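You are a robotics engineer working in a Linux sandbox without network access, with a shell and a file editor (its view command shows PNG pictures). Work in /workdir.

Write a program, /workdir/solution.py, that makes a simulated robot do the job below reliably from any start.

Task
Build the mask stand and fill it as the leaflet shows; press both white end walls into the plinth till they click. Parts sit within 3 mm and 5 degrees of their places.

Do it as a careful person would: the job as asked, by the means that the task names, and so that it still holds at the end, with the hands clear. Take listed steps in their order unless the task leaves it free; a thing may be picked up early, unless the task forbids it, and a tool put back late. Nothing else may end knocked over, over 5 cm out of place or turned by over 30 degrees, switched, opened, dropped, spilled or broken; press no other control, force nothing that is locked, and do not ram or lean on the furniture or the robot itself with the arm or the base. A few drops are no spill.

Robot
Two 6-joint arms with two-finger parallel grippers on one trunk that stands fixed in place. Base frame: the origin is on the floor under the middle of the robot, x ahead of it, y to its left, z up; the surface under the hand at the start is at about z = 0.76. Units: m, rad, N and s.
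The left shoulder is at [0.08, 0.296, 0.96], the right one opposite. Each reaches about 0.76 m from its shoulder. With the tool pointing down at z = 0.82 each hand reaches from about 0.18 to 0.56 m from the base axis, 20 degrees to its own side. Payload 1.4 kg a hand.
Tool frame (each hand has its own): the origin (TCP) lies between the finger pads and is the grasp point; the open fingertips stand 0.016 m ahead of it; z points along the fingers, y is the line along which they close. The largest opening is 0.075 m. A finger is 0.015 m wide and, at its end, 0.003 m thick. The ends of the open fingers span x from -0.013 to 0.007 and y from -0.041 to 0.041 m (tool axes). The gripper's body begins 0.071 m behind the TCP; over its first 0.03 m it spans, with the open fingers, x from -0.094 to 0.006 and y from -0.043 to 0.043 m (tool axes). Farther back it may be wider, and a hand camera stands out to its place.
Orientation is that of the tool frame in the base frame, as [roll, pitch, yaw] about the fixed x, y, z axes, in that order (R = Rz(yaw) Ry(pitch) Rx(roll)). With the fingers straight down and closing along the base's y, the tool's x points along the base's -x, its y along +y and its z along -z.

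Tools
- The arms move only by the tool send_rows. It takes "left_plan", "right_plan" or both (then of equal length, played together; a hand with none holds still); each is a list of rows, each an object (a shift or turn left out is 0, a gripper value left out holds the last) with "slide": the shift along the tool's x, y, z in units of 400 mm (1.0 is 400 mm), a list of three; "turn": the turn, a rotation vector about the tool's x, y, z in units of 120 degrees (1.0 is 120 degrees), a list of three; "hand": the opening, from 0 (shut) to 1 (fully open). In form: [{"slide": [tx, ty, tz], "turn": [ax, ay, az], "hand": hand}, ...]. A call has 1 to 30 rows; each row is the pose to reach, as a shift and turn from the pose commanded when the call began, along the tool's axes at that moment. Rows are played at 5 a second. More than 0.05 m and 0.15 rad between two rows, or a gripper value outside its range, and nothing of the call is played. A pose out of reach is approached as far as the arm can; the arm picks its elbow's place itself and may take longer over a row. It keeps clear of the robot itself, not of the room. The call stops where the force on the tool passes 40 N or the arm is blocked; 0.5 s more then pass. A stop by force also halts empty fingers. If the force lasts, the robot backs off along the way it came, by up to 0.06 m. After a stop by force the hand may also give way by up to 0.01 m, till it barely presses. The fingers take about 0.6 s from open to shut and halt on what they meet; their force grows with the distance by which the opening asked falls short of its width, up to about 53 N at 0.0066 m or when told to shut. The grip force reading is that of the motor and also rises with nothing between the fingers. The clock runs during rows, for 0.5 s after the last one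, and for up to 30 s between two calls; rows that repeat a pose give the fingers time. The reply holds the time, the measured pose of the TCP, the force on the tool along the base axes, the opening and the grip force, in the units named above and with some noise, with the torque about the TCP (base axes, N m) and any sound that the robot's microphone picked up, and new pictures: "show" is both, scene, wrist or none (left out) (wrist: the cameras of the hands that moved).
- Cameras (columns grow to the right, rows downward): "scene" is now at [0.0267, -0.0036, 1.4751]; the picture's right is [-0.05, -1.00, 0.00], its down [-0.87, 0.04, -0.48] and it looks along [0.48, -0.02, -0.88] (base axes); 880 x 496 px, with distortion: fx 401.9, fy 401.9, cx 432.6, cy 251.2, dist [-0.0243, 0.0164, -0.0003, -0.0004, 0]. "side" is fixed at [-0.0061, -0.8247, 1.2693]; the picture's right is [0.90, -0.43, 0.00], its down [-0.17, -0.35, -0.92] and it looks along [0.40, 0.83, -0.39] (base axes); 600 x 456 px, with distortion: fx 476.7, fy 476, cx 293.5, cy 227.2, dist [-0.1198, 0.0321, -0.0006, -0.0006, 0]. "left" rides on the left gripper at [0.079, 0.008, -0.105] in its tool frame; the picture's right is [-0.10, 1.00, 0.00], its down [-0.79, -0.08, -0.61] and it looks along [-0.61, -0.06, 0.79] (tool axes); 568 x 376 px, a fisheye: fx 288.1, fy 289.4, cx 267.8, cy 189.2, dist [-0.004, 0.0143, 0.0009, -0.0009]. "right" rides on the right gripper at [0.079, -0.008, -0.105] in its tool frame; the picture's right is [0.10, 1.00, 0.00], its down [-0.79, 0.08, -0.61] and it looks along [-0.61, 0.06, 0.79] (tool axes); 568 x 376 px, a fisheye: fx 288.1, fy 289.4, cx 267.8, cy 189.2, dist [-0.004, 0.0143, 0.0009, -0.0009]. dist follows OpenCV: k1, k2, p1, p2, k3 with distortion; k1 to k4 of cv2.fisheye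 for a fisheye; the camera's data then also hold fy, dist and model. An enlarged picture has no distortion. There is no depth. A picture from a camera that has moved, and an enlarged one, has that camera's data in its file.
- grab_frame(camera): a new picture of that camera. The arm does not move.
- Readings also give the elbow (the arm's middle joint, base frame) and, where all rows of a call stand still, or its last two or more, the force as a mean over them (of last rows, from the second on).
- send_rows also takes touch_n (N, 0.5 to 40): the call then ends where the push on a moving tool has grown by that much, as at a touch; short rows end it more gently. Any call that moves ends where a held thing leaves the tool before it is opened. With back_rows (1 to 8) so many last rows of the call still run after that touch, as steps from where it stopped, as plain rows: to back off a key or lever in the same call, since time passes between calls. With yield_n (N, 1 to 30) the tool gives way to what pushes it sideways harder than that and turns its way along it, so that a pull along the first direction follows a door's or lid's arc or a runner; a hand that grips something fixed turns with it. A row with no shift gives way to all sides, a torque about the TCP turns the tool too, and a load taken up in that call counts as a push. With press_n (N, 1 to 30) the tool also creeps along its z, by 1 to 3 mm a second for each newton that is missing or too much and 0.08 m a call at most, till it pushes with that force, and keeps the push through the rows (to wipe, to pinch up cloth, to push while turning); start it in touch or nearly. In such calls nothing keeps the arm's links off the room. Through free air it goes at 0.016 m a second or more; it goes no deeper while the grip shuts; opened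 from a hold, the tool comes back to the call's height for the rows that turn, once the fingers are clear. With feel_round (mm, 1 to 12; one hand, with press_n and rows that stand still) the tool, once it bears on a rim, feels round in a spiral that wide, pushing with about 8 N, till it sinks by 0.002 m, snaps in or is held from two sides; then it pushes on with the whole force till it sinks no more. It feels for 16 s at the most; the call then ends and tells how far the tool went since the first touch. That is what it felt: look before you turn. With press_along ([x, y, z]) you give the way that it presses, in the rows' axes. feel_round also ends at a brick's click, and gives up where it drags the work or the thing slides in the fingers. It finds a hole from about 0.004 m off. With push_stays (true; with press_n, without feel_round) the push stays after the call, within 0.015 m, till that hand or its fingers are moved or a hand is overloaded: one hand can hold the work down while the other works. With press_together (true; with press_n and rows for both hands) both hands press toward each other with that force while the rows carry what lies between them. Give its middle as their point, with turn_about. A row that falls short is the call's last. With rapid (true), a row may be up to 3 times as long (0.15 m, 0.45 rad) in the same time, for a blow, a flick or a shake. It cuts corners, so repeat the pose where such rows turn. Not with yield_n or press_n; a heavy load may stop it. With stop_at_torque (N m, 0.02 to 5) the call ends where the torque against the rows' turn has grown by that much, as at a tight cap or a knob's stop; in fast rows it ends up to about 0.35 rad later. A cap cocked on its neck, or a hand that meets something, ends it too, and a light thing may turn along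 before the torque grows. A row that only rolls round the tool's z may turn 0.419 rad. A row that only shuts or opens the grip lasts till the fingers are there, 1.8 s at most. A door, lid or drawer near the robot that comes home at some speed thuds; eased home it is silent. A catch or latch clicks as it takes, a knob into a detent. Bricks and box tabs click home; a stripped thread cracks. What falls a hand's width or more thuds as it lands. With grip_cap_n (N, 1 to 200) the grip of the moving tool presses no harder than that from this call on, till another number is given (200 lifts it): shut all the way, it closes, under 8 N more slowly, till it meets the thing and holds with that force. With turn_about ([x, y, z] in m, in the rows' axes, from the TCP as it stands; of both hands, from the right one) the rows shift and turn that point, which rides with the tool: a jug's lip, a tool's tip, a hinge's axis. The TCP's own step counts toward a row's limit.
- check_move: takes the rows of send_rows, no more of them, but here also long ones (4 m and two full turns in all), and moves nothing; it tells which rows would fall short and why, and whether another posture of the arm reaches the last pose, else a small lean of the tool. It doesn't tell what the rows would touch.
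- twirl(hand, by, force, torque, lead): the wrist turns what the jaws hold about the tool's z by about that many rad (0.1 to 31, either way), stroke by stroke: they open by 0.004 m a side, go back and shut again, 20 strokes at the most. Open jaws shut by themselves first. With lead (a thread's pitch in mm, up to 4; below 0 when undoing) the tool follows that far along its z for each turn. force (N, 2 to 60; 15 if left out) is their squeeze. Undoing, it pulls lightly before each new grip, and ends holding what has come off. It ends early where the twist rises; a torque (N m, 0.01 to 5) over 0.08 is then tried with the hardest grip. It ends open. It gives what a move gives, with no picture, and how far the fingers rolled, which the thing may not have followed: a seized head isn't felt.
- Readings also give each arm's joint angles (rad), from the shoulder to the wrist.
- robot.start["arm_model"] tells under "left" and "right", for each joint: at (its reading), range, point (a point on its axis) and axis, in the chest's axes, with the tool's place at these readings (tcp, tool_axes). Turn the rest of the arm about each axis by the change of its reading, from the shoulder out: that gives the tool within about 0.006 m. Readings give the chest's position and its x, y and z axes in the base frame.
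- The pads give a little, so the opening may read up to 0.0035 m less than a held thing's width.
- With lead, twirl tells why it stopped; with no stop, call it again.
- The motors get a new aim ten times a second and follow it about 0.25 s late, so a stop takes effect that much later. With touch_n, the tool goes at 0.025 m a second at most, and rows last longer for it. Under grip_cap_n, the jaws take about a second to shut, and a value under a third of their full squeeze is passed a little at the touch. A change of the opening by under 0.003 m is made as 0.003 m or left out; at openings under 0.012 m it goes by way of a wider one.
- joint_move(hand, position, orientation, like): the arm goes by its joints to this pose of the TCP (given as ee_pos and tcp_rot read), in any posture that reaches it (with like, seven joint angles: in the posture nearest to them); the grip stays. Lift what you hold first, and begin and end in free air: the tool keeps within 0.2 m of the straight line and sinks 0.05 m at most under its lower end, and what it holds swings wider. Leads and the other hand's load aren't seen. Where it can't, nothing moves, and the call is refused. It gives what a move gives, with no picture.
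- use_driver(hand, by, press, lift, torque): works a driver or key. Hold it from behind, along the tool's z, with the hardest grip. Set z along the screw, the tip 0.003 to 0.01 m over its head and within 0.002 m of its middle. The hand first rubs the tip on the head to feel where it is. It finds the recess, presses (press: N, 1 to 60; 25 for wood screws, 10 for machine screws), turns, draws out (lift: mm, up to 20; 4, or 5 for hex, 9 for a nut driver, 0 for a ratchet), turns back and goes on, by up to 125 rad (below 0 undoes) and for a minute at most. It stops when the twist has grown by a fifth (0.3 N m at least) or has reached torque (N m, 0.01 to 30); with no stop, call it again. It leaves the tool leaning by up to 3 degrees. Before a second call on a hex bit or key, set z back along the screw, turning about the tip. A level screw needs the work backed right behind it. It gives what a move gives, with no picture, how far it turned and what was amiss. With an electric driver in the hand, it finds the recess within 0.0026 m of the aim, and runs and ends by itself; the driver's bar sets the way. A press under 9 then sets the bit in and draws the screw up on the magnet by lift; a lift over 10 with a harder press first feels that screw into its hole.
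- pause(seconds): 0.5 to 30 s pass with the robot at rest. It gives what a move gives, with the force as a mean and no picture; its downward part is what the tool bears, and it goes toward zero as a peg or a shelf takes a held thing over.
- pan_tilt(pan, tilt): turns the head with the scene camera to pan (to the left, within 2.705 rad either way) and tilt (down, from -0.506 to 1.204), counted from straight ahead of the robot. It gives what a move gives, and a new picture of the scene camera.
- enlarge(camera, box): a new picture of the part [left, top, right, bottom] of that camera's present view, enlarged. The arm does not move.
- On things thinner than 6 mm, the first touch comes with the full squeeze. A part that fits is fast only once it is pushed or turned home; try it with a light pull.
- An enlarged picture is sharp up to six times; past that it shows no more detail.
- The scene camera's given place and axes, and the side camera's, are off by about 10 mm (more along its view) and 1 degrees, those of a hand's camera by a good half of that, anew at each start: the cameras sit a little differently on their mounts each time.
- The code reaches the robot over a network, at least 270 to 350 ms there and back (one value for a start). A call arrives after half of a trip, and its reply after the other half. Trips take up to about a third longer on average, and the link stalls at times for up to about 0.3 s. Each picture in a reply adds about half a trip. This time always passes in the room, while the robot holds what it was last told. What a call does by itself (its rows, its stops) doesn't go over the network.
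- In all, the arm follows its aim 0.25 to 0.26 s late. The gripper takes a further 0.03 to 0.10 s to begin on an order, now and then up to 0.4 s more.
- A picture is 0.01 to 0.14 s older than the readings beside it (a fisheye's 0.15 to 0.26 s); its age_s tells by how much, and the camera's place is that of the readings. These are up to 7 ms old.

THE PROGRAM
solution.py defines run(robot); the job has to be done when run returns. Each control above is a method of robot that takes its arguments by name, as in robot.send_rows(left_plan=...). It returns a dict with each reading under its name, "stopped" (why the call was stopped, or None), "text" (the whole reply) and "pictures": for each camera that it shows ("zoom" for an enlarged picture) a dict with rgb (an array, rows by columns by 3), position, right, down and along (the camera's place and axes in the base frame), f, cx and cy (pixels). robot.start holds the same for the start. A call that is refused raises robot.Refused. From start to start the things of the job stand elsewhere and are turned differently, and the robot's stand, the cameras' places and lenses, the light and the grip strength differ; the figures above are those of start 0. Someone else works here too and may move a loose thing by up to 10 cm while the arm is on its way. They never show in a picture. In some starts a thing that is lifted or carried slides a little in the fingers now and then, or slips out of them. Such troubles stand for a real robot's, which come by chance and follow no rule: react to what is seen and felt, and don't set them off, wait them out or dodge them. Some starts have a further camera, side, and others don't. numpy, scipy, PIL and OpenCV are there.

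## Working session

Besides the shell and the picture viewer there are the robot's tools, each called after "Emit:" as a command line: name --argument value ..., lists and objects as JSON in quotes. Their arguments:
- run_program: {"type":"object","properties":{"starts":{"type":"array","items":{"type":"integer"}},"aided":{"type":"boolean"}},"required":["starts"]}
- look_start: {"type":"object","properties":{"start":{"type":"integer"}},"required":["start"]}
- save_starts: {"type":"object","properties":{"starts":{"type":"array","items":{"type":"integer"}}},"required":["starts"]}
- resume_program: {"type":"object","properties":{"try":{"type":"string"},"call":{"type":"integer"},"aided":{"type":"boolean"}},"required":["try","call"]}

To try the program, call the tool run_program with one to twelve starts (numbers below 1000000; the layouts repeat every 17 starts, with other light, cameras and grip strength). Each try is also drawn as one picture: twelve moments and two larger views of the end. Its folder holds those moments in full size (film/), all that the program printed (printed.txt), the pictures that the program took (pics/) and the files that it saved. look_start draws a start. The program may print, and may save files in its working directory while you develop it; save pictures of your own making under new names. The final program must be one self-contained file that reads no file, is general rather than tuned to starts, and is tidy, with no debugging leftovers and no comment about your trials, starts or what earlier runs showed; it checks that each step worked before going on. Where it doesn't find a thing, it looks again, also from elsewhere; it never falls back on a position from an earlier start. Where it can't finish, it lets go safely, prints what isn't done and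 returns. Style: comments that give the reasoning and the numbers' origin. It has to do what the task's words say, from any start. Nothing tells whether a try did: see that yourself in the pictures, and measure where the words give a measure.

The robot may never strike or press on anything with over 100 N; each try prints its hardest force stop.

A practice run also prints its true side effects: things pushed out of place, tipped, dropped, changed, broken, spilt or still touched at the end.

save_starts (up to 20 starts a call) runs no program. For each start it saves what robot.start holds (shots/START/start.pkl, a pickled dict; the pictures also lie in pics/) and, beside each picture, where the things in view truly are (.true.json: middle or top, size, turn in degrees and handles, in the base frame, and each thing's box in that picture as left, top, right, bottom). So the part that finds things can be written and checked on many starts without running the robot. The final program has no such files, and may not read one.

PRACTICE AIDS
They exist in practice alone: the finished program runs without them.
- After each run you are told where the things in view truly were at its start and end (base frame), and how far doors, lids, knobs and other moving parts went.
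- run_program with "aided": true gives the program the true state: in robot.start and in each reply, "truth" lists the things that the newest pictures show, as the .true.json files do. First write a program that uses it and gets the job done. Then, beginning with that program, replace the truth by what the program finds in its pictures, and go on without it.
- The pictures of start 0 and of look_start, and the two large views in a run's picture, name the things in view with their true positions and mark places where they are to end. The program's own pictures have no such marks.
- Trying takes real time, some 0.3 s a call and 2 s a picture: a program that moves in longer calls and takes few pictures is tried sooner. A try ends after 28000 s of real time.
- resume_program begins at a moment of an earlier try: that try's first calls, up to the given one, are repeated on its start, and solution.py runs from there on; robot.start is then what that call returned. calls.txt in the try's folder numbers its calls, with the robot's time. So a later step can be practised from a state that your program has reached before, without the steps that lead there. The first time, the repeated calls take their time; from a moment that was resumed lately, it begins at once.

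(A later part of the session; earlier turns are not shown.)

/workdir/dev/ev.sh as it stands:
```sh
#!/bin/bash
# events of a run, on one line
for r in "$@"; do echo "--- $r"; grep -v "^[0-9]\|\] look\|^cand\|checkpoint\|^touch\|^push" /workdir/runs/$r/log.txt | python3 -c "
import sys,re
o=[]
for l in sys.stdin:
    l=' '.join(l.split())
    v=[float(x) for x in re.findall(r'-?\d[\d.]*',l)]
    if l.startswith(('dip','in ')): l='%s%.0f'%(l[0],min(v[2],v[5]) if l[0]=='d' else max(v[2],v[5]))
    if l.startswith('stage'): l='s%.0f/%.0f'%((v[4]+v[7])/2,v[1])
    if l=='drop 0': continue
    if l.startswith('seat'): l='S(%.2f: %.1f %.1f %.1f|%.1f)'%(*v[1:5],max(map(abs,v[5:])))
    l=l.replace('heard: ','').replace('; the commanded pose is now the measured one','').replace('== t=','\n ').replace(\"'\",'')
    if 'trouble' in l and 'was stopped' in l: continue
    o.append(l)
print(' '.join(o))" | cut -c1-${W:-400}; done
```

Emit:
run_program --starts '[153,155,157,158,159,160,163,164,165,168,169,185]' --aided true

```text
start 153: the program did not end by itself; ended at 25 s after 7 calls; force stops 0; side effects: none; picture: runs/054_start153/film.png
truly, at the start (base frame, m): green panel middle [0.25, 0.218, 0.794], turned -90.0 degrees; orange panel middle [0.305, 0.217, 0.8], turned -90.0 degrees; blue panel middle [0.36, 0.217, 0.806], turned -90.0 degrees; yellow mask bundle middle [0.453, 0.19, 0.813], turned -103.0 degrees; blue mask bundle middle [0.566, 0.182, 0.776], turned -90.0 degrees; header rail middle [0.511, -0.326, 0.793], turned -16.0 degrees; grooved end wall middle [0.305, -0.21, 0.836], turned -90.0 degrees; grooved end wall middle [0.321, -0.294, 0.836], turned -87.0 degrees; mask stand plinth middle [0.325, -0.03, 0.782], turned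 -90.0 degrees; grey parts board middle [0.365, -0.02, 0.773], turned -90.0 degrees; wet wipe pack middle [0.284, 0.488, 0.785], turned -40.0 degrees; travel wipe sachet middle [0.303, 0.538, 0.815], turned -78.0 degrees; wet wipe pack middle [0.452, 0.509, 0.836], turned -7.0 degrees; wet wipe pack middle [0.364, 0.559, 0.785], turned -37.0 degrees; wet wipe pack middle [0.558, 0.462, 0.785], turned -4.0 degrees; wet wipe pack middle [0.542, 0.565, 0.876], turned -88.0 degrees
truly, at the end (base frame, m): green panel middle [0.25, 0.218, 0.794], turned -90.0 degrees; orange panel middle [0.305, 0.217, 0.8], turned -90.0 degrees; blue panel middle [0.36, 0.217, 0.806], turned -90.0 degrees; yellow mask bundle middle [0.453, 0.19, 0.813], turned -103.0 degrees; blue mask bundle middle [0.566, 0.182, 0.776], turned -90.0 degrees; header rail middle [0.511, -0.326, 0.793], turned -16.0 degrees; grooved end wall middle [0.305, -0.21, 0.836], turned -90.0 degrees; grooved end wall middle [0.321, -0.294, 0.836], turned -87.0 degrees; travel wipe sachet middle [0.303, 0.538, 0.815], turned -78.0 degrees; wet wipe pack middle [0.284, 0.488, 0.785], turned -40.0 degrees; wet wipe pack middle [0.452, 0.509, 0.836], turned -7.0 degrees; wet wipe pack middle [0.364, 0.559, 0.785], turned -37.0 degrees; wet wipe pack middle [0.447, 0.648, 0.834], turned -165.0 degrees; wet wipe pack middle [0.542, 0.565, 0.876], turned -88.0 degrees; travel wipe sachet middle [0.233, 0.666, 0.766], turned -126.0 degrees; travel wipe sachet middle [0.253, 0.697, 0.778], turned -114.0 degrees

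start 155: the program ran to its end; ended at 1415 s after 524 calls; force stops 0; side effects: none; picture: runs/054_start155/film.png
truly, at the start (base frame, m): green panel middle [0.35, 0.267, 0.794], turned -90.0 degrees; orange panel middle [0.405, 0.267, 0.8], turned -90.0 degrees; blue panel middle [0.46, 0.267, 0.806], turned -90.0 degrees; yellow mask bundle middle [0.617, 0.044, 0.813], turned 60.0 degrees; blue mask bundle middle [0.603, 0.323, 0.817], turned -112.0 degrees; header rail middle [0.509, -0.284, 0.793], turned -179.0 degrees; grooved end wall middle [0.405, -0.16, 0.836], turned -90.0 degrees; grooved end wall middle [0.405, -0.245, 0.836], turned -90.0 degrees; mask stand plinth middle [0.425, 0.02, 0.782], turned -90.0 degrees; grey parts board middle [0.465, 0.03, 0.773], turned -90.0 degrees; kitchen scale tare button middle [0.604, -0.505, 0.779], slid to -0.0 (shut 0.0, open 0.002); wet wipe pack middle [0.384, 0.538, 0.785], turned -40.0 degrees; travel wipe sachet middle [0.403, 0.588, 0.815], turned -78.0 degrees; packing card middle [0.55, -0.66, 0.76], turned -86.0 degrees; wet wipe pack middle [0.552, 0.559, 0.836], turned -7.0 degrees
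truly, at the end (base frame, m): green panel middle [0.377, 0.02, 0.816], turned -90.0 degrees; orange panel middle [0.424, 0.02, 0.822], turned -91.0 degrees; blue panel middle [0.471, 0.019, 0.828], turned -90.0 degrees; yellow mask bundle middle [0.401, 0.02, 0.835], turned 90.0 degrees; blue mask bundle middle [0.448, 0.02, 0.839], turned 90.0 degrees; header rail middle [0.425, 0.02, 0.911], turned -90.0 degrees; grooved end wall middle [0.424, -0.078, 0.844], turned -90.0 degrees; grooved end wall middle [0.425, 0.118, 0.844], turned -90.0 degrees; travel wipe sachet middle [0.403, 0.588, 0.815], turned -78.0 degrees; wet wipe pack middle [0.384, 0.538, 0.785], turned -40.0 degrees; wet wipe pack middle [0.464, 0.609, 0.785], turned -37.0 degrees; wet wipe pack middle [0.552, 0.559, 0.836], turned -7.0 degrees; travel wipe sachet middle [0.333, 0.716, 0.766], turned -126.0 degrees; travel wipe sachet middle [0.353, 0.747, 0.778], turned -114.0 degrees; wet wipe pack middle [0.547, 0.698, 0.834], turned -165.0 degrees; kitchen scale tare button middle [0.604, -0.505, 0.779], slid to -0.0 (shut 0.0, open 0.002)
truly, parts that move: kitchen scale tare button slides from 0 (shut) to 2 (open) mm: -0 at the start, -0 to -0 on the way, -0 at the end
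# end t=1414 real=1713 calls=524

start 157: the program ran to its end; ended at 1546 s after 567 calls; force stops 0; side effects: none; picture: runs/054_start157/film.png
truly, at the start (base frame, m): green panel middle [0.4, 0.267, 0.794], turned -90.0 degrees; orange panel middle [0.455, 0.267, 0.8], turned -90.0 degrees; blue panel middle [0.51, 0.267, 0.806], turned -90.0 degrees; yellow mask bundle middle [0.573, 0.265, 0.813], turned -90.0 degrees; blue mask bundle middle [0.653, 0.167, 0.817], turned 68.0 degrees; header rail middle [0.361, -0.144, 0.793], turned 91.0 degrees; grooved end wall middle [0.455, -0.16, 0.836], turned -90.0 degrees; grooved end wall middle [0.455, -0.245, 0.836], turned -90.0 degrees; mask stand plinth middle [0.475, 0.02, 0.782], turned -90.0 degrees; grey parts board middle [0.515, 0.03, 0.773], turned -90.0 degrees; wet wipe pack middle [0.434, 0.538, 0.785], turned -40.0 degrees; travel wipe sachet middle [0.453, 0.588, 0.815], turned -78.0 degrees
truly, at the end (base frame, m): green panel middle [0.416, 0.024, 0.816], turned -97.0 degrees; orange panel middle [0.463, 0.018, 0.822], turned -97.0 degrees; blue panel middle [0.51, 0.013, 0.828], turned -97.0 degrees; yellow mask bundle middle [0.438, 0.02, 0.835], turned -96.0 degrees; blue mask bundle middle [0.486, 0.015, 0.839], turned -97.0 degrees; header rail middle [0.463, 0.018, 0.911], turned 84.0 degrees; grooved end wall middle [0.452, -0.079, 0.844], turned -97.0 degrees; grooved end wall middle [0.474, 0.116, 0.844], turned -97.0 degrees; wet wipe pack middle [0.434, 0.538, 0.785], turned -40.0 degrees; travel wipe sachet middle [0.453, 0.588, 0.815], turned -78.0 degrees; wet wipe pack middle [0.514, 0.609, 0.785], turned -37.0 degrees; travel wipe sachet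 middle [0.383, 0.716, 0.766], turned -126.0 degrees; wet wipe pack middle [0.602, 0.559, 0.836], turned -7.0 degrees; travel wipe sachet middle [0.403, 0.747, 0.778], turned -114.0 degrees; wet wipe pack middle [0.597, 0.698, 0.834], turned -165.0 degrees; wet wipe pack middle [0.564, 0.706, 0.785], turned -33.0 degrees
truly, parts that move: kitchen scale tare button slides from 0 (shut) to 2 (open) mm: -0 at the start, -0 to -0 on the way, -0 at the end
# end t=1546 real=1926 calls=567

start 158: the program ran to its end; ended at 1407 s after 531 calls; force stops 0; side effects: none; picture: runs/054_start158/film.png
truly, at the start (base frame, m): green panel middle [0.3, 0.217, 0.794], turned -90.0 degrees; orange panel middle [0.355, 0.217, 0.8], turned -90.0 degrees; blue panel middle [0.41, 0.218, 0.806], turned -90.0 degrees; yellow mask bundle middle [0.473, 0.215, 0.813], turned -90.0 degrees; blue mask bundle middle [0.62, 0.172, 0.782], turned -102.0 degrees; header rail middle [0.52, -0.23, 0.793], turned -90.0 degrees; grooved end wall middle [0.355, -0.21, 0.836], turned -90.0 degrees; grooved end wall middle [0.355, -0.295, 0.836], turned -90.0 degrees; mask stand plinth middle [0.375, -0.03, 0.782], turned -90.0 degrees; grey parts board middle [0.415, -0.02, 0.773], turned -90.0 degrees; wet wipe pack middle [0.334, 0.488, 0.785], turned -40.0 degrees; travel wipe sachet middle [0.353, 0.538, 0.815], turned -78.0 degrees; wet wipe pack middle [0.502, 0.509, 0.836], turned -7.0 degrees
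truly, at the end (base frame, m): green panel middle [0.327, -0.031, 0.816], turned -90.0 degrees; orange panel middle [0.375, -0.031, 0.822], turned -90.0 degrees; blue panel middle [0.421, -0.031, 0.828], turned -90.0 degrees; yellow mask bundle middle [0.35, -0.03, 0.835], turned -90.0 degrees; blue mask bundle middle [0.397, -0.031, 0.839], turned 90.0 degrees; header rail middle [0.374, -0.031, 0.911], turned -90.0 degrees; grooved end wall middle [0.375, 0.068, 0.844], turned -90.0 degrees; grooved end wall middle [0.374, -0.128, 0.844], turned -90.0 degrees; travel wipe sachet middle [0.353, 0.538, 0.815], turned -78.0 degrees; wet wipe pack middle [0.334, 0.488, 0.785], turned -40.0 degrees; wet wipe pack middle [0.414, 0.559, 0.785], turned -37.0 degrees; wet wipe pack middle [0.502, 0.509, 0.836], turned -7.0 degrees; travel wipe sachet middle [0.283, 0.666, 0.766], turned -126.0 degrees; travel wipe sachet middle [0.303, 0.697, 0.778], turned -114.0 degrees; wet wipe pack middle [0.497, 0.648, 0.834], turned -165.0 degrees; wet wipe pack middle [0.464, 0.656, 0.785], turned -33.0 degrees
truly, parts that move: kitchen scale tare button slides from 0 (shut) to 2 (open) mm: -0 at the start, -0 to -0 on the way, -0 at the end
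# end t=1406 real=1707 calls=531

start 159: the program ran to its end; ended at 1559 s after 575 calls; force stops 0; side effects: none; picture: runs/054_start159/film.png
truly, at the start (base frame, m): green panel middle [0.35, 0.217, 0.794], turned -90.0 degrees; orange panel middle [0.405, 0.217, 0.8], turned -90.0 degrees; blue panel middle [0.46, 0.217, 0.806], turned -90.0 degrees; yellow mask bundle middle [0.527, 0.175, 0.813], turned 85.0 degrees; blue mask bundle middle [0.587, 0.215, 0.817], turned -90.0 degrees; header rail middle [0.553, -0.051, 0.793], turned -86.0 degrees; grooved end wall middle [0.405, -0.21, 0.836], turned -90.0 degrees; grooved end wall middle [0.405, -0.295, 0.836], turned -90.0 degrees; travel wipe sachet middle [0.403, 0.538, 0.815], turned -78.0 degrees; wet wipe pack middle [0.384, 0.488, 0.785], turned -40.0 degrees; mask stand plinth middle [0.425, -0.03, 0.782], turned -90.0 degrees; travel wipe sachet middle [0.333, 0.666, 0.766], turned -126.0 degrees; travel wipe sachet middle [0.353, 0.697, 0.778], turned -114.0 degrees; wet wipe pack middle [0.464, 0.559, 0.785], turned -37.0 degrees; grey parts board middle [0.465, -0.02, 0.773], turned -90.0 degrees; wet wipe pack middle [0.552, 0.509, 0.836], turned -7.0 degrees
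truly, at the end (base frame, m): green panel middle [0.377, -0.031, 0.816], turned -89.0 degrees; orange panel middle [0.423, -0.029, 0.822], turned -89.0 degrees; blue panel middle [0.471, -0.029, 0.828], turned -89.0 degrees; yellow mask bundle middle [0.399, -0.03, 0.835], turned 90.0 degrees; blue mask bundle middle [0.447, -0.029, 0.839], turned -89.0 degrees; header rail middle [0.424, -0.03, 0.911], turned -89.0 degrees; grooved end wall middle [0.422, 0.068, 0.844], turned -89.0 degrees; grooved end wall middle [0.425, -0.128, 0.844], turned -89.0 degrees; travel wipe sachet middle [0.403, 0.538, 0.815], turned -78.0 degrees; wet wipe pack middle [0.384, 0.488, 0.785], turned -40.0 degrees; wet wipe pack middle [0.464, 0.559, 0.785], turned -37.0 degrees; travel wipe sachet middle [0.333, 0.666, 0.766], turned -126.0 degrees; wet wipe pack middle [0.552, 0.509, 0.836], turned -7.0 degrees; travel wipe sachet middle [0.353, 0.697, 0.778], turned -114.0 degrees; wet wipe pack middle [0.547, 0.648, 0.834], turned -165.0 degrees; wet wipe pack middle [0.514, 0.656, 0.785], turned -33.0 degrees
truly, parts that move: kitchen scale tare button slides from 0 (shut) to 2 (open) mm: -0 at the start, -0 to -0 on the way, -0 at the end
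# end t=1559 real=2044 calls=575

start 160: the program ran to its end; ended at 1568 s after 607 calls; force stops 0; side effects: none; picture: runs/054_start160/film.png
truly, at the start (base frame, m): green panel middle [0.25, 0.218, 0.794], turned -90.0 degrees; orange panel middle [0.305, 0.218, 0.8], turned -90.0 degrees; blue panel middle [0.36, 0.217, 0.806], turned -90.0 degrees; yellow mask bundle middle [0.468, -0.076, 0.813], turned -137.0 degrees; blue mask bundle middle [0.503, 0.2, 0.817], turned 50.0 degrees; header rail middle [0.36, -0.337, 0.793], turned 177.0 degrees; grooved end wall middle [0.305, -0.21, 0.836], turned -90.0 degrees; grooved end wall middle [0.333, -0.294, 0.836], turned -89.0 degrees; wet wipe pack middle [0.284, 0.488, 0.785], turned -40.0 degrees; kitchen scale tare button middle [0.504, -0.555, 0.779], slid to -0.0 (shut 0.0, open 0.002); travel wipe sachet middle [0.303, 0.538, 0.815], turned -78.0 degrees; wet wipe pack middle [0.452, 0.509, 0.836], turned -7.0 degrees; mask stand plinth middle [0.325, -0.03, 0.782], turned -90.0 degrees; grey parts board middle [0.365, -0.02, 0.773], turned -90.0 degrees; wet wipe pack middle [0.364, 0.559, 0.785], turned -37.0 degrees; kitchen scale middle [0.59, -0.5, 0.769], turned -90.0 degrees
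truly, at the end (base frame, m): green panel middle [0.278, -0.03, 0.816], turned -90.0 degrees; orange panel middle [0.325, -0.03, 0.822], turned -90.0 degrees; blue panel middle [0.372, -0.03, 0.828], turned -90.0 degrees; yellow mask bundle middle [0.301, -0.031, 0.835], turned -90.0 degrees; blue mask bundle middle [0.349, -0.029, 0.839], turned -90.0 degrees; header rail middle [0.36, -0.337, 0.793], turned 177.0 degrees; grooved end wall middle [0.325, -0.128, 0.844], turned -90.0 degrees; grooved end wall middle [0.325, 0.068, 0.844], turned -90.0 degrees; travel wipe sachet middle [0.303, 0.538, 0.815], turned -78.0 degrees; wet wipe pack middle [0.284, 0.488, 0.785], turned -40.0 degrees; wet wipe pack middle [0.452, 0.509, 0.836], turned -7.0 degrees; wet wipe pack middle [0.364, 0.559, 0.785], turned -37.0 degrees; wet wipe pack middle [0.447, 0.648, 0.834], turned -165.0 degrees; travel wipe sachet middle [0.233, 0.666, 0.766], turned -126.0 degrees; wet wipe pack middle [0.542, 0.565, 0.876], turned -88.0 degrees; travel wipe sachet middle [0.253, 0.697, 0.778], turned -114.0 degrees
truly, parts that move: kitchen scale tare button slides from 0 (shut) to 2 (open) mm: -0 at the start, -0 to -0 on the way, -0 at the end
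Not finished: the fingers missed the header rail.
Not done: the header rail is not in its place.
# end t=1567 real=1879 calls=607

start 163: the program ran to its end; ended at 1175 s after 450 calls; force stops 1, the hardest at 40 N; side effects: none; picture: runs/054_start163/film.png
truly, at the start (base frame, m): green panel middle [0.35, 0.167, 0.794], turned -90.0 degrees; orange panel middle [0.405, 0.167, 0.8], turned -90.0 degrees; blue panel middle [0.46, 0.168, 0.806], turned -90.0 degrees; yellow mask bundle middle [0.523, 0.165, 0.813], turned -90.0 degrees; blue mask bundle middle [0.611, 0.063, 0.817], turned 93.0 degrees; header rail middle [0.325, -0.274, 0.793], turned -92.0 degrees; grooved end wall middle [0.405, -0.26, 0.836], turned -90.0 degrees; grooved end wall middle [0.405, -0.345, 0.836], turned -90.0 degrees; mask stand plinth middle [0.425, -0.08, 0.782], turned -90.0 degrees; grey parts board middle [0.465, -0.07, 0.773], turned -90.0 degrees; wet wipe pack middle [0.384, 0.438, 0.785], turned -40.0 degrees; travel wipe sachet middle [0.403, 0.488, 0.815], turned -78.0 degrees; wet wipe pack middle [0.552, 0.459, 0.836], turned -7.0 degrees; wet wipe pack middle [0.464, 0.509, 0.785], turned -37.0 degrees
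truly, at the end (base frame, m): green panel middle [0.377, -0.08, 0.816], turned -90.0 degrees; orange panel middle [0.424, -0.081, 0.822], turned -90.0 degrees; blue panel middle [0.472, -0.081, 0.828], turned -90.0 degrees; yellow mask bundle middle [0.401, -0.081, 0.835], turned -90.0 degrees; blue mask bundle middle [0.447, -0.081, 0.839], turned 90.0 degrees; header rail middle [0.424, -0.08, 0.911], turned 90.0 degrees; grooved end wall middle [0.424, -0.178, 0.844], turned -90.0 degrees; grooved end wall middle [0.425, 0.018, 0.844], turned -90.0 degrees; travel wipe sachet middle [0.403, 0.488, 0.815], turned -78.0 degrees; wet wipe pack middle [0.384, 0.438, 0.785], turned -40.0 degrees; travel wipe sachet middle [0.333, 0.616, 0.766], turned -126.0 degrees; wet wipe pack middle [0.464, 0.509, 0.785], turned -37.0 degrees; travel wipe sachet middle [0.353, 0.647, 0.778], turned -114.0 degrees; wet wipe pack middle [0.552, 0.459, 0.836], turned -7.0 degrees; wet wipe pack middle [0.547, 0.598, 0.834], turned -165.0 degrees; wet wipe pack middle [0.514, 0.606, 0.785], turned -33.0 degrees
truly, parts that move: kitchen scale tare button slides from 0 (shut) to 2 (open) mm: -0 at the start, -0 to -0 on the way, -0 at the end
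# end t=1175 real=1485 calls=450

start 164: the program ran to its end; ended at 1777 s after 658 calls; force stops 0; side effects: none; picture: runs/054_start164/film.png
truly, at the start (base frame, m): green panel middle [0.4, 0.168, 0.794], turned -90.0 degrees; orange panel middle [0.455, 0.168, 0.8], turned -90.0 degrees; blue panel middle [0.51, 0.168, 0.806], turned -90.0 degrees; yellow mask bundle middle [0.576, 0.219, 0.813], turned 97.0 degrees; blue mask bundle middle [0.637, 0.165, 0.817], turned -90.0 degrees; header rail middle [0.697, -0.184, 0.773], turned 106.0 degrees; grooved end wall middle [0.455, -0.26, 0.836], turned -90.0 degrees; grooved end wall middle [0.455, -0.345, 0.836], turned -90.0 degrees; wet wipe pack middle [0.434, 0.438, 0.785], turned -40.0 degrees; mask stand plinth middle [0.475, -0.08, 0.782], turned -90.0 degrees; grey parts board middle [0.515, -0.07, 0.773], turned -90.0 degrees; travel wipe sachet middle [0.453, 0.488, 0.815], turned -78.0 degrees
truly, at the end (base frame, m): green panel middle [0.427, -0.08, 0.816], turned -90.0 degrees; orange panel middle [0.474, -0.08, 0.822], turned -90.0 degrees; blue panel middle [0.521, -0.08, 0.828], turned -90.0 degrees; yellow mask bundle middle [0.451, -0.079, 0.835], turned 90.0 degrees; blue mask bundle middle [0.498, -0.08, 0.839], turned -90.0 degrees; header rail middle [0.474, -0.08, 0.911], turned 90.0 degrees; grooved end wall middle [0.474, 0.018, 0.844], turned -90.0 degrees; grooved end wall middle [0.474, -0.178, 0.844], turned -90.0 degrees; travel wipe sachet middle [0.453, 0.488, 0.815], turned -78.0 degrees; wet wipe pack middle [0.434, 0.438, 0.785], turned -40.0 degrees; travel wipe sachet middle [0.383, 0.616, 0.766], turned -126.0 degrees; travel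 wipe sachet middle [0.403, 0.647, 0.778], turned -114.0 degrees; wet wipe pack middle [0.514, 0.509, 0.785], turned -37.0 degrees; wet wipe pack middle [0.602, 0.459, 0.836], turned -7.0 degrees; wet wipe pack middle [0.597, 0.598, 0.834], turned -165.0 degrees; wet wipe pack middle [0.564, 0.606, 0.785], turned -33.0 degrees
truly, parts that move: kitchen scale tare button slides from 0 (shut) to 2 (open) mm: -0 at the start, -0 to -0 on the way, -0 at the end
# end t=1776 real=2138 calls=658

start 165: the program ran to its end; ended at 950 s after 376 calls; force stops 0; side effects: none; picture: runs/054_start165/film.png
truly, at the start (base frame, m): green panel middle [0.3, 0.218, 0.794], turned -90.0 degrees; orange panel middle [0.355, 0.218, 0.8], turned -90.0 degrees; blue panel middle [0.41, 0.218, 0.806], turned -90.0 degrees; yellow mask bundle middle [0.612, 0.022, 0.784], turned -91.0 degrees; blue mask bundle middle [0.499, 0.218, 0.817], turned -111.0 degrees; header rail middle [0.607, -0.22, 0.766], turned 85.0 degrees; grooved end wall middle [0.355, -0.21, 0.836], turned -90.0 degrees; grooved end wall middle [0.355, -0.295, 0.836], turned -90.0 degrees; mask stand plinth middle [0.375, -0.03, 0.782], turned -90.0 degrees; grey parts board middle [0.415, -0.02, 0.773], turned -90.0 degrees; wet wipe pack middle [0.334, 0.488, 0.785], turned -40.0 degrees; travel wipe sachet middle [0.353, 0.538, 0.815], turned -78.0 degrees; wet wipe pack middle [0.502, 0.509, 0.836], turned -7.0 degrees; wet wipe pack middle [0.414, 0.559, 0.785], turned -37.0 degrees; wet wipe pack middle [0.608, 0.462, 0.785], turned -4.0 degrees; wet wipe pack middle [0.592, 0.565, 0.876], turned -88.0 degrees
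truly, at the end (base frame, m): green panel middle [0.328, -0.03, 0.816], turned -90.0 degrees; orange panel middle [0.374, -0.03, 0.822], turned -90.0 degrees; blue panel middle [0.422, -0.03, 0.828], turned -90.0 degrees; yellow mask bundle middle [0.612, 0.022, 0.783], turned -91.0 degrees; blue mask bundle middle [0.397, -0.031, 0.839], turned 89.0 degrees; header rail middle [0.607, -0.22, 0.766], turned 85.0 degrees; grooved end wall middle [0.375, 0.068, 0.844], turned -91.0 degrees; grooved end wall middle [0.374, -0.128, 0.844], turned -90.0 degrees; travel wipe sachet middle [0.353, 0.538, 0.815], turned -78.0 degrees; wet wipe pack middle [0.334, 0.488, 0.785], turned -40.0 degrees; wet wipe pack middle [0.502, 0.509, 0.836], turned -7.0 degrees; wet wipe pack middle [0.414, 0.559, 0.785], turned -37.0 degrees; travel wipe sachet middle [0.283, 0.666, 0.766], turned -126.0 degrees; wet wipe pack middle [0.497, 0.648, 0.834], turned -165.0 degrees; travel wipe sachet middle [0.303, 0.697, 0.778], turned -114.0 degrees; wet wipe pack middle [0.592, 0.565, 0.876], turned -88.0 degrees
truly, parts that move: kitchen scale tare button slides from 0 (shut) to 2 (open) mm: -0 at the start, -0 to -0 on the way, -0 at the end
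Not finished: no hand can get at the lying yellow bundle.
Not done: the yellow bundle is not in its place.
Not done: the header rail is not in its place.
# end t=950 real=1204 calls=376

start 168: the program ran to its end; ended at 666 s after 190 calls; force stops 0; side effects: none; picture: runs/054_start168/film.png
truly, at the start (base frame, m): green panel middle [0.4, 0.317, 0.794], turned -90.0 degrees; orange panel middle [0.455, 0.317, 0.8], turned -90.0 degrees; blue panel middle [0.51, 0.317, 0.806], turned -90.0 degrees; yellow mask bundle middle [0.708, 0.13, 0.789], turned -90.0 degrees; blue mask bundle middle [0.654, 0.405, 0.817], turned -85.0 degrees; header rail middle [0.535, -0.258, 0.793], turned -14.0 degrees; grooved end wall middle [0.455, -0.11, 0.836], turned -90.0 degrees; grooved end wall middle [0.455, -0.195, 0.836], turned -90.0 degrees; mask stand plinth middle [0.475, 0.07, 0.782], turned -90.0 degrees; grey parts board middle [0.515, 0.08, 0.773], turned -90.0 degrees; wet wipe pack middle [0.434, 0.588, 0.785], turned -40.0 degrees; travel wipe sachet middle [0.453, 0.638, 0.815], turned -78.0 degrees; wet wipe pack middle [0.602, 0.609, 0.836], turned -7.0 degrees; wet wipe pack middle [0.514, 0.659, 0.785], turned -37.0 degrees
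truly, at the end (base frame, m): green panel middle [0.4, 0.317, 0.794], turned -90.0 degrees; orange panel middle [0.455, 0.319, 0.8], turned -90.0 degrees; blue panel middle [0.51, 0.328, 0.806], turned -90.0 degrees; yellow mask bundle middle [0.709, 0.13, 0.789], turned -90.0 degrees; blue mask bundle middle [0.654, 0.405, 0.817], turned -85.0 degrees; header rail middle [0.535, -0.258, 0.793], turned -14.0 degrees; grooved end wall middle [0.47, -0.029, 0.845], turned -93.0 degrees; grooved end wall middle [0.458, 0.162, 0.819], turned -114.0 degrees; wet wipe pack middle [0.434, 0.588, 0.785], turned -40.0 degrees; travel wipe sachet middle [0.453, 0.638, 0.815], turned -78.0 degrees; wet wipe pack middle [0.514, 0.659, 0.785], turned -37.0 degrees; wet wipe pack middle [0.602, 0.609, 0.836], turned -7.0 degrees; travel wipe sachet middle [0.383, 0.766, 0.766], turned -126.0 degrees; travel wipe sachet middle [0.403, 0.797, 0.778], turned -114.0 degrees; packing card middle [0.6, -0.61, 0.76], turned -86.0 degrees
truly, parts that move: kitchen scale tare button slides from 0 (shut) to 2 (open) mm: -0 at the start, -0 to -0 on the way, -0 at the end
Not finished: the fingers missed the left wall.
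Not done: the left wall is not in its place.
Not done: the blue panel is not in its place.
Not done: the orange panel is not in its place.
Not done: the green panel is not in its place.
Not done: the yellow bundle is not in its place.
Not done: the blue bundle is not in its place.
Not done: the header rail is not in its place.
Not done: not both walls were heard to click and stay so.
# end t=666 real=934 calls=190

start 169: the program ran to its end; ended at 1715 s after 618 calls; force stops 1, the hardest at 41 N; side effects: none; picture: runs/054_start169/film.png
truly, at the start (base frame, m): green panel middle [0.25, 0.317, 0.794], turned -90.0 degrees; orange panel middle [0.305, 0.317, 0.8], turned -90.0 degrees; blue panel middle [0.36, 0.317, 0.806], turned -90.0 degrees; yellow mask bundle middle [0.423, 0.315, 0.813], turned -90.0 degrees; blue mask bundle middle [0.589, 0.372, 0.782], turned -114.0 degrees; header rail middle [0.562, -0.152, 0.766], turned 82.0 degrees; grooved end wall middle [0.305, -0.11, 0.836], turned -90.0 degrees; grooved end wall middle [0.305, -0.195, 0.836], turned -90.0 degrees; mask stand plinth middle [0.325, 0.07, 0.782], turned -90.0 degrees; grey parts board middle [0.365, 0.08, 0.773], turned -90.0 degrees; wet wipe pack middle [0.284, 0.588, 0.785], turned -40.0 degrees; travel wipe sachet middle [0.303, 0.638, 0.815], turned -78.0 degrees; wet wipe pack middle [0.452, 0.609, 0.836], turned -7.0 degrees; wet wipe pack middle [0.364, 0.659, 0.785], turned -37.0 degrees
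truly, at the end (base frame, m): green panel middle [0.278, 0.068, 0.816], turned -90.0 degrees; orange panel middle [0.325, 0.068, 0.822], turned -90.0 degrees; blue panel middle [0.372, 0.068, 0.828], turned -90.0 degrees; yellow mask bundle middle [0.301, 0.068, 0.835], turned 90.0 degrees; blue mask bundle middle [0.348, 0.068, 0.839], turned 90.0 degrees; header rail middle [0.325, 0.068, 0.911], turned -90.0 degrees; grooved end wall middle [0.325, -0.03, 0.844], turned -90.0 degrees; grooved end wall middle [0.324, 0.166, 0.844], turned -90.0 degrees; wet wipe pack middle [0.284, 0.588, 0.785], turned -40.0 degrees; travel wipe sachet middle [0.303, 0.638, 0.815], turned -78.0 degrees; wet wipe pack middle [0.452, 0.609, 0.836], turned -7.0 degrees; wet wipe pack middle [0.364, 0.659, 0.785], turned -37.0 degrees; kitchen scale tare button middle [0.504, -0.455, 0.779], slid to -0.0 (shut 0.0, open 0.002); packing card middle [0.45, -0.61, 0.76], turned -86.0 degrees; wet wipe pack middle [0.542, 0.665, 0.876], turned -87.0 degrees; wet wipe pack middle [0.447, 0.748, 0.834], turned -165.0 degrees
truly, parts that move: kitchen scale tare button slides from 0 (shut) to 2 (open) mm: -0 at the start, -0 to -0 on the way, -0 at the end
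# end t=1715 real=1988 calls=618

start 185: the program ran to its end; ended at 1300 s after 502 calls; force stops 1, the hardest at 40 N; side effects: none; picture: runs/054_start185/film.png
truly, at the start (base frame, m): green panel middle [0.4, 0.317, 0.794], turned -90.0 degrees; orange panel middle [0.455, 0.317, 0.8], turned -90.0 degrees; blue panel middle [0.51, 0.317, 0.806], turned -90.0 degrees; yellow mask bundle middle [0.708, 0.13, 0.789], turned -90.0 degrees; blue mask bundle middle [0.654, 0.405, 0.817], turned -85.0 degrees; header rail middle [0.535, -0.258, 0.793], turned -14.0 degrees; grooved end wall middle [0.455, -0.11, 0.836], turned -90.0 degrees; grooved end wall middle [0.455, -0.195, 0.836], turned -90.0 degrees; wet wipe pack middle [0.434, 0.588, 0.785], turned -40.0 degrees; mask stand plinth middle [0.475, 0.07, 0.782], turned -90.0 degrees; travel wipe sachet middle [0.453, 0.638, 0.815], turned -78.0 degrees; kitchen scale tare button middle [0.654, -0.455, 0.779], slid to -0.0 (shut 0.0, open 0.002); grey parts board middle [0.515, 0.08, 0.773], turned -90.0 degrees; packing card middle [0.6, -0.61, 0.76], turned -86.0 degrees
truly, at the end (base frame, m): green panel middle [0.428, 0.07, 0.816], turned -90.0 degrees; orange panel middle [0.474, 0.069, 0.822], turned -90.0 degrees; blue panel middle [0.522, 0.069, 0.828], turned -90.0 degrees; yellow mask bundle middle [0.711, 0.132, 0.78], turned -90.0 degrees; blue mask bundle middle [0.497, 0.071, 0.839], turned 91.0 degrees; header rail middle [0.535, -0.258, 0.793], turned -14.0 degrees; grooved end wall middle [0.474, -0.028, 0.844], turned -90.0 degrees; grooved end wall middle [0.474, 0.168, 0.844], turned -90.0 degrees; wet wipe pack middle [0.434, 0.588, 0.785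], turned -40.0 degrees; travel wipe sachet middle [0.453, 0.638, 0.815], turned -78.0 degrees; wet wipe pack middle [0.514, 0.659, 0.785], turned -37.0 degrees; wet wipe pack middle [0.602, 0.609, 0.836], turned -7.0 degrees; travel wipe sachet middle [0.383, 0.766, 0.766], turned -126.0 degrees; travel wipe sachet middle [0.403, 0.797, 0.778], turned -114.0 degrees; packing card middle [0.6, -0.61, 0.76], turned -86.0 degrees; kitchen scale tare button middle [0.654, -0.455, 0.779], slid to -0.0 (shut 0.0, open 0.002)
truly, parts that move: kitchen scale tare button slides from 0 (shut) to 2 (open) mm: -0 at the start, -0 to -0 on the way, -0 at the end
Not finished: no hand can get at the lying yellow bundle.
Not done: the yellow bundle is not in its place.
Not done: the header rail is not in its place.
# end t=1300 real=1671 calls=502
```

```bash
cd /workdir; tail -12 runs/054_start153/log.txt | cut -c1-200; tail -5 runs/054_start153/printed.txt| cut -c1-200; W=700 dev/ev.sh 054_start165 054_start168 054_start185 | cut -c1-700 | head -50
```

```text
cand left wall 165 0.27 -12 0.84 [ 388.62 -295.8   770.47]
cand left wall 148 0.34 -17 0.74 [ 373.33 -279.18  770.46]
cand right wall 165 0.84 102 0.93 [ 333.61 -305.96  770.46]
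cand right wall 165 0.36 -21 0.87 [ 384.43 -297.32  770.44]
cand right wall 90 0.58 -4 0.61 [ 438.33 -314.26  775.5 ]
cand right wall 133 0.71 27 0.53 [ 511.54 -330.81  777.3 ]
cand right wall 83 0.67 27 0.71 [ 482.14 -335.76  776.4 ]
cand right wall 168 0.43 2 0.84 [ 385.4  -301.9   770.47]
cand yellow bundle 98 0.94 57 0.69 [464.72 179.91 770.45]
cand blue bundle 83 0.96 68 0.76 [531.6  172.66 775.53]
cand blue bundle 82 0.94 61 0.74 [623.62 173.32 776.27]
cand blue bundle 110 0.71 21 0.54 [555.83 174.01 774.2 ]
--- 054_start165

 77 [left wall] lying [ 1.6 -33.16 -9.88 5.6 116.78 -11.21] [ 0.98 -0.02 0.2 ] stroker left inf [ 0. 0. -1.] [0.96 0.3 0. ] slope 10 trouble no hand can get at the lying yellow bundle 
 95 [left wall] plan left wall 1.0 skid -0.26 5 d-9 steer [-1.13 0.98 -0.94 -1.14 0.98 -0.74] steer [-0.27 1.04 -0.08 0.43 1.04 0.03] steer [-0.45 0.41 1.78 -1.13 0.41 2.62] steer [ 0.19 0.55 -0.38 0.62 0.55 -0.1 ] i-7 s3/0 S(0.94: 0.1 -0.3 1.6|0.3) 
 207 [right wall] plan right wall 0.8 skid -0.17 3 d-9 steer [ 0.51 2.12 -0.41 0.5 2.12 0.16] steer [-0.51 1.93 0.23 -0.91 1.92 0.78] steer [-0.29 1.96 1.16 -0.56 1.96 1.96] steer [-0.42 1.65 0.16 0.35 1.65 0.28] steer [ 0.16 -0.29 -0.88 0.01 -0.29 -0.83] i-9 s4/0 S(0.94: 0.1 -0.6 1.7|0.1) [113] snap again left wall l 14.208800090085017 [126] snap again right wall r 17.42469511928401 
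 368 [blue panel] plan blue panel 1.4 d-9 i-11 s75/0 s52/5 s24/5 s3/6 S(0.99: 0.3 0.0 1.3|0.1) 
 478 [orange panel] plan orange panel 1.3 d2 d-7 i-10 s73/4 s43/2 s13/2 s2/3 S(0.99: -0.5 -0.0 0.5|0.1) 
 607 [green panel] plan green panel 1.3 d-5 i-8 s85/4 s57/4 s26/2 s-5/2 S(0.98: 0.1 -0.0 0.7|0.5) 
 719 [yellow bundle] lying [ 1.6 -33.16 -9.89 5.6 116.78 -11.22] [ 0.98 -0.02 0.2 ] stroker left inf [ 0. 0. -1.] [0.96 0.3 0. ] slope 10 trouble no hand can get at the lying yellow bundle 
 728 [yellow bundle] plan blue bundle 2.3 d-13 i-11 s77/0 s44/0 s16/0 s3/2 S(0.78: 2.6 -1.4 -0.1|0.1) S(0.80: 1.0 0.5 -0.1|0.1) S(0.85: -1.1 -0.1 -0.1|0.2) S(0.90: -1.4 -0.6 0.5|0.2) 
 910 [yellow bundle] lying [ 1.6 -33.16 -9.89 5.6 116.78 -11.22] [ 0.98 -0.02 0.2 ] stroker left inf [ 0. 0. -1.] [0.96 0.3 0. ] slope 10 trouble no hand can get at the lying yellow bundle 
 919 [yellow bundle] lying [ 1.6 -33.16 -9.89 5.6 116.78 -11.22] [ 0.98 -0.02 0.2 ] stroker left inf [ 0. 0. -1.] [0.96 0.3 0. ] slope 10 trouble no hand can get at the lying yellow bundle 
 927 [yellow bundle] lying [ 1.6 -33.16 -9.89 5.6 116.78 -11.22] [ 0.98 -0.02 0.2 ] stroker left inf [ 0. 0. -1.] [0.96 0.3 0. ] slope 10 trouble no hand can get at the lying yellow bundle 
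 934 [yellow bundle] lying [ 1.6 -33.16 -9.89 5.6 116.78 -11.22] [ 0.98 -0.02 0.2 ] stroker left inf [ 0. 0. -1.] [0.96 0.3 0. ] slope 10 trouble no hand can get at the lying yellow bundle 
 942 [yellow bundle] lying [ 1.6 -33.16 -9.89 5.6 116.78 -11.22] [ 0.98 -0.02 0.2 ] stroker left inf [ 0. 0. -1.] [0.96 0.3 0. ] slope 10 trouble no hand can get at the lying yellow bundle Not finished: no hand can get at the lying yellow bundle. Not done: the yellow bundle is not in its place. Not done: the header rail is not in its place. # end t=950 real=1204 calls=376
--- 054_start168

 72 [left wall] 
 83 [left wall] plan left wall 3.1 skid -0.3 6 d-10 steer [-0.5 0.7 -2.77 -0.32 0.7 -2.43] steer [-1.77 0.48 3.33 -1.68 0.48 3.55] steer [ 0.01 0.02 1.47 -0.03 0.02 1.48] steer [ 2.08 -2. -5.43 2.05 -2. -6.04] steer [-0.02 2.52 0.7 0.37 2.52 1.13] steer [-0.19 -1.26 -0.61 -0.26 -1.26 -0.77] i-9 s1/0 S(0.08: 0.1 -0.5 1.1|1.7) S(0.11: 2.0 -4.0 4.0|3.2) S(0.11: 2.1 -12.2 7.2|5.8) trouble the left wall does not sit in its place 
 223 [left wall] stale left wall 157 0.025477707006369428 plan left wall 5.7 floor [-0.57 0.09 -2.26] trouble the fingers missed the left wall 
 282 [left wall] plan right wall 1.2 skid -0.24 6 d-8 steer [-1.67 4.42 -2.38 -1.12 4.41 -1.01] steer [-0.28 3.58 2.28 -0.34 3.58 3.43] steer [-1.7 0.33 3.81 -2.13 0.33 3.85] steer [-1.04 1.25 3.22 -1.44 1.25 3.37] steer [-3.02 3.75 4.89 -3.87 3.73 6.88] steer [-1.15 2.04 -3.12 -1.2 2.04 -2.27] steer [-1.22 0.4 -5.46 -0.74 0.4 -5.63] steer [-0.02 0.39 -3. 0.73 0.39 -3.52] i-7 S(0.82: 2.3 0.6 -1.2|0.3) 
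 410 [left wall] plan left wall 6.2 floor [ 1.11 -0.43 0.16] trouble the fingers missed the left wall 
 465 [left wall] plan left wall 6.0 floor [ 0.58 -0.94 -1.55] trouble the fingers missed the left wall 
 527 [left wall] plan left wall 5.8 floor [ 0.13 1.37 -2.4 ] trouble the fingers missed the left wall 
 594 [left wall] plan left wall 5.9 floor [ 0.19 0.25 -1.43] trouble the fingers missed the left wall Not finished: the fingers missed the left wall. Not done: the left wall is not in its place. Not done: the blue panel is not in its place. Not done: the orange panel is not in its place. Not done: the green panel is not in its place. Not done: the yellow bundle is not in its place. Not done: the blue bundle is not in its place. Not done: the header rail is not in its place. Not done: not both walls were heard to click and stay so. # end t=666 real=934 calls=190
--- 054_start185

 69 [left wall] lying [ 2.16 125.21 -8.85 5.35 -24.7 -12.61] [0.93 0.01 0.36] stroker left 4.1 [ 0.67 -0.03 -0.74] [-0.04 -1. -0. ] slope 30 lying [ 3.26 124.37 -10.16 3.83 -25.63 -10.74] [0.93 0. 0.37] start [-3.24 5.75 3.12] [ 0.93 -0. 0.38] start [-3.77 -0.14 -0.23] [ 0.93 -0. 0.36] [28] stopped in row 11 (left hand): the force on the tool passed its limit at 40 N (the readings are from after the stop) 
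 116 [left wall] plan left wall 2.9 handover right [ 0.41 -0.04 1.08] [ 0.1 -0.98 -0.15] [ 0. -0. 22.] handover left [0.38 0.01 1.04] [ 0.54 -0.83 -0.14] [ 0. -15. 108.] skid -0.3 6 d-8 steer [ 1.12 -0.68 -2.95 0.91 -0.68 -3.39] steer [-1.76 0.74 0.19 -1.49 0.74 0.5 ] steer [ 2.23 -1.22 -0.75 2.57 -1.22 -1. ] steer [-1.45 0.71 1.12 -1.32 0.71 1.44] steer [-0.58 1.06 0.3 -0.53 1.06 0.66] i-7 s-0/0 S(0.93: -0.5 -0.1 1.6|0.3) 
 358 [right wall] plan right wall 1.2 skid 0.26 5 d-8 steer [-0.27 -1.13 0.4 -0.3 -1.13 0.42] steer [-0.24 -0.25 1.7 -0.5 -0.25 1.35] i-7 s4/1 S(0.81: -0.4 0.2 1.8|0.3) [168] snap again left wall l 30.90857486200229 [184] snap again right wall r 25.809688103500978 
 544 [blue panel] plan blue panel 2.3 d-17 i-11 s69/0 s37/0 s13/3 s0/4 S(0.97: -0.0 0.1 -0.1|0.1) 
 658 [orange panel] plan orange panel 1.4 d-1 d-10 i-12 s63/0 s39/4 s10/2 s-0/4 S(0.97: -0.1 0.0 0.5|0.2) 
 786 [green panel] plan green panel 1.4 d-3 i-5 s87/4 s57/2 s28/3 s-1/3 S(0.99: 0.7 0.0 0.8|0.2) 
 893 [yellow bundle] lying [ -5.33 -26.09 -7.33 -3.89 123.74 -14.4 ] [ 0.99 -0. 0.14] stroker left 16.3 [ 0.53 -0.57 -0.63] [ 0.43 0.82 -0.39] slope 42 lying [ -3.94 -26.71 -6.49 -2.89 123.17 -12.25] [ 0.99 -0. 0.12] trouble the left arm cant reach that far 
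 914 [yellow bundle] plan blue bundle 9.7 handover left [ 0.47 -0.15 1.05] [-0.34 0.68 0.65] [ 0. 65.5 46. ] handover right [ 0.52 -0.13 1.07] [-0.67 0.63 0.4 ] [ 0. 0. 93.] d-17 i-9 s73/0 s40/0 s9/0 s3/0 S(0.59: 0.8 -4.0 -0.1|1.1) S(0.62: 0.5 -4.7 -0.8|0.8) S(0.61: -1.0 2.2 0.0|0.1) S(0.81: 4.6 0.4 -0.4|0.4) S(0.79: 2.7 -0.1 -0.4|0.5) S(0.82: -0.6 0.3 -0.3|0.5) S(0.94: -0.6 1.1 -0.4|0.9) 
 1261 [yellow bundle] lying [ -3.93 -26.71 -6.49 -2.89 123.17 -12.25] [ 0.99 -0. 0.12] stroker left inf [ 0. 0. -1.] [0.89 0.46 0. ] slope 15 trouble no hand can get at the lying yellow bundle 
 1270 [yellow bundle] lying [ -3.93 -26.71 -6.49 -2.89 123.18 -12.25] [ 0.99 -0. 0.12] stroker left inf [ 0. 0. -1.] [0.89 0.46 0. ] slope 15 trouble no hand can get at the lying yellow bundle 
 1278 [yellow bundle] lying [ -3.93 -26.71 -6.49 -2.89 123.18 -12.25] [ 0.99 -0. 0.12] stroker left inf [ 0. 0. -1.] [0.89 0.46 0. ] slope 15 trouble no hand can get at the lying yellow bundle 
 1285 [yellow bundle] lying [ -3.93 -26.71 -6.49 -2.89 123.18 -12.25] [ 0.99 -0. 0.12] stroker left inf [ 0. 0. -1.] [0.89 0.46 0. ] slope 15 trouble no hand can get at the lying yellow bundle 
 1293 [yellow bundle] lying [ -3.92 -26.71 -6.48 -2.89 123.18 -12.25] [ 0.99 -0. 0.12] stroker left inf [ 0. 0. -1.] [0.89 0.46 0. ] slope 15 trouble no hand can get at the lying yellow bundle Not finished: no hand can get at the lying yellow bundle. Not done: the yellow bundle is not in its place. Not done: the header rail is not in its place. # end t=1300 real=1671 calls=502
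```

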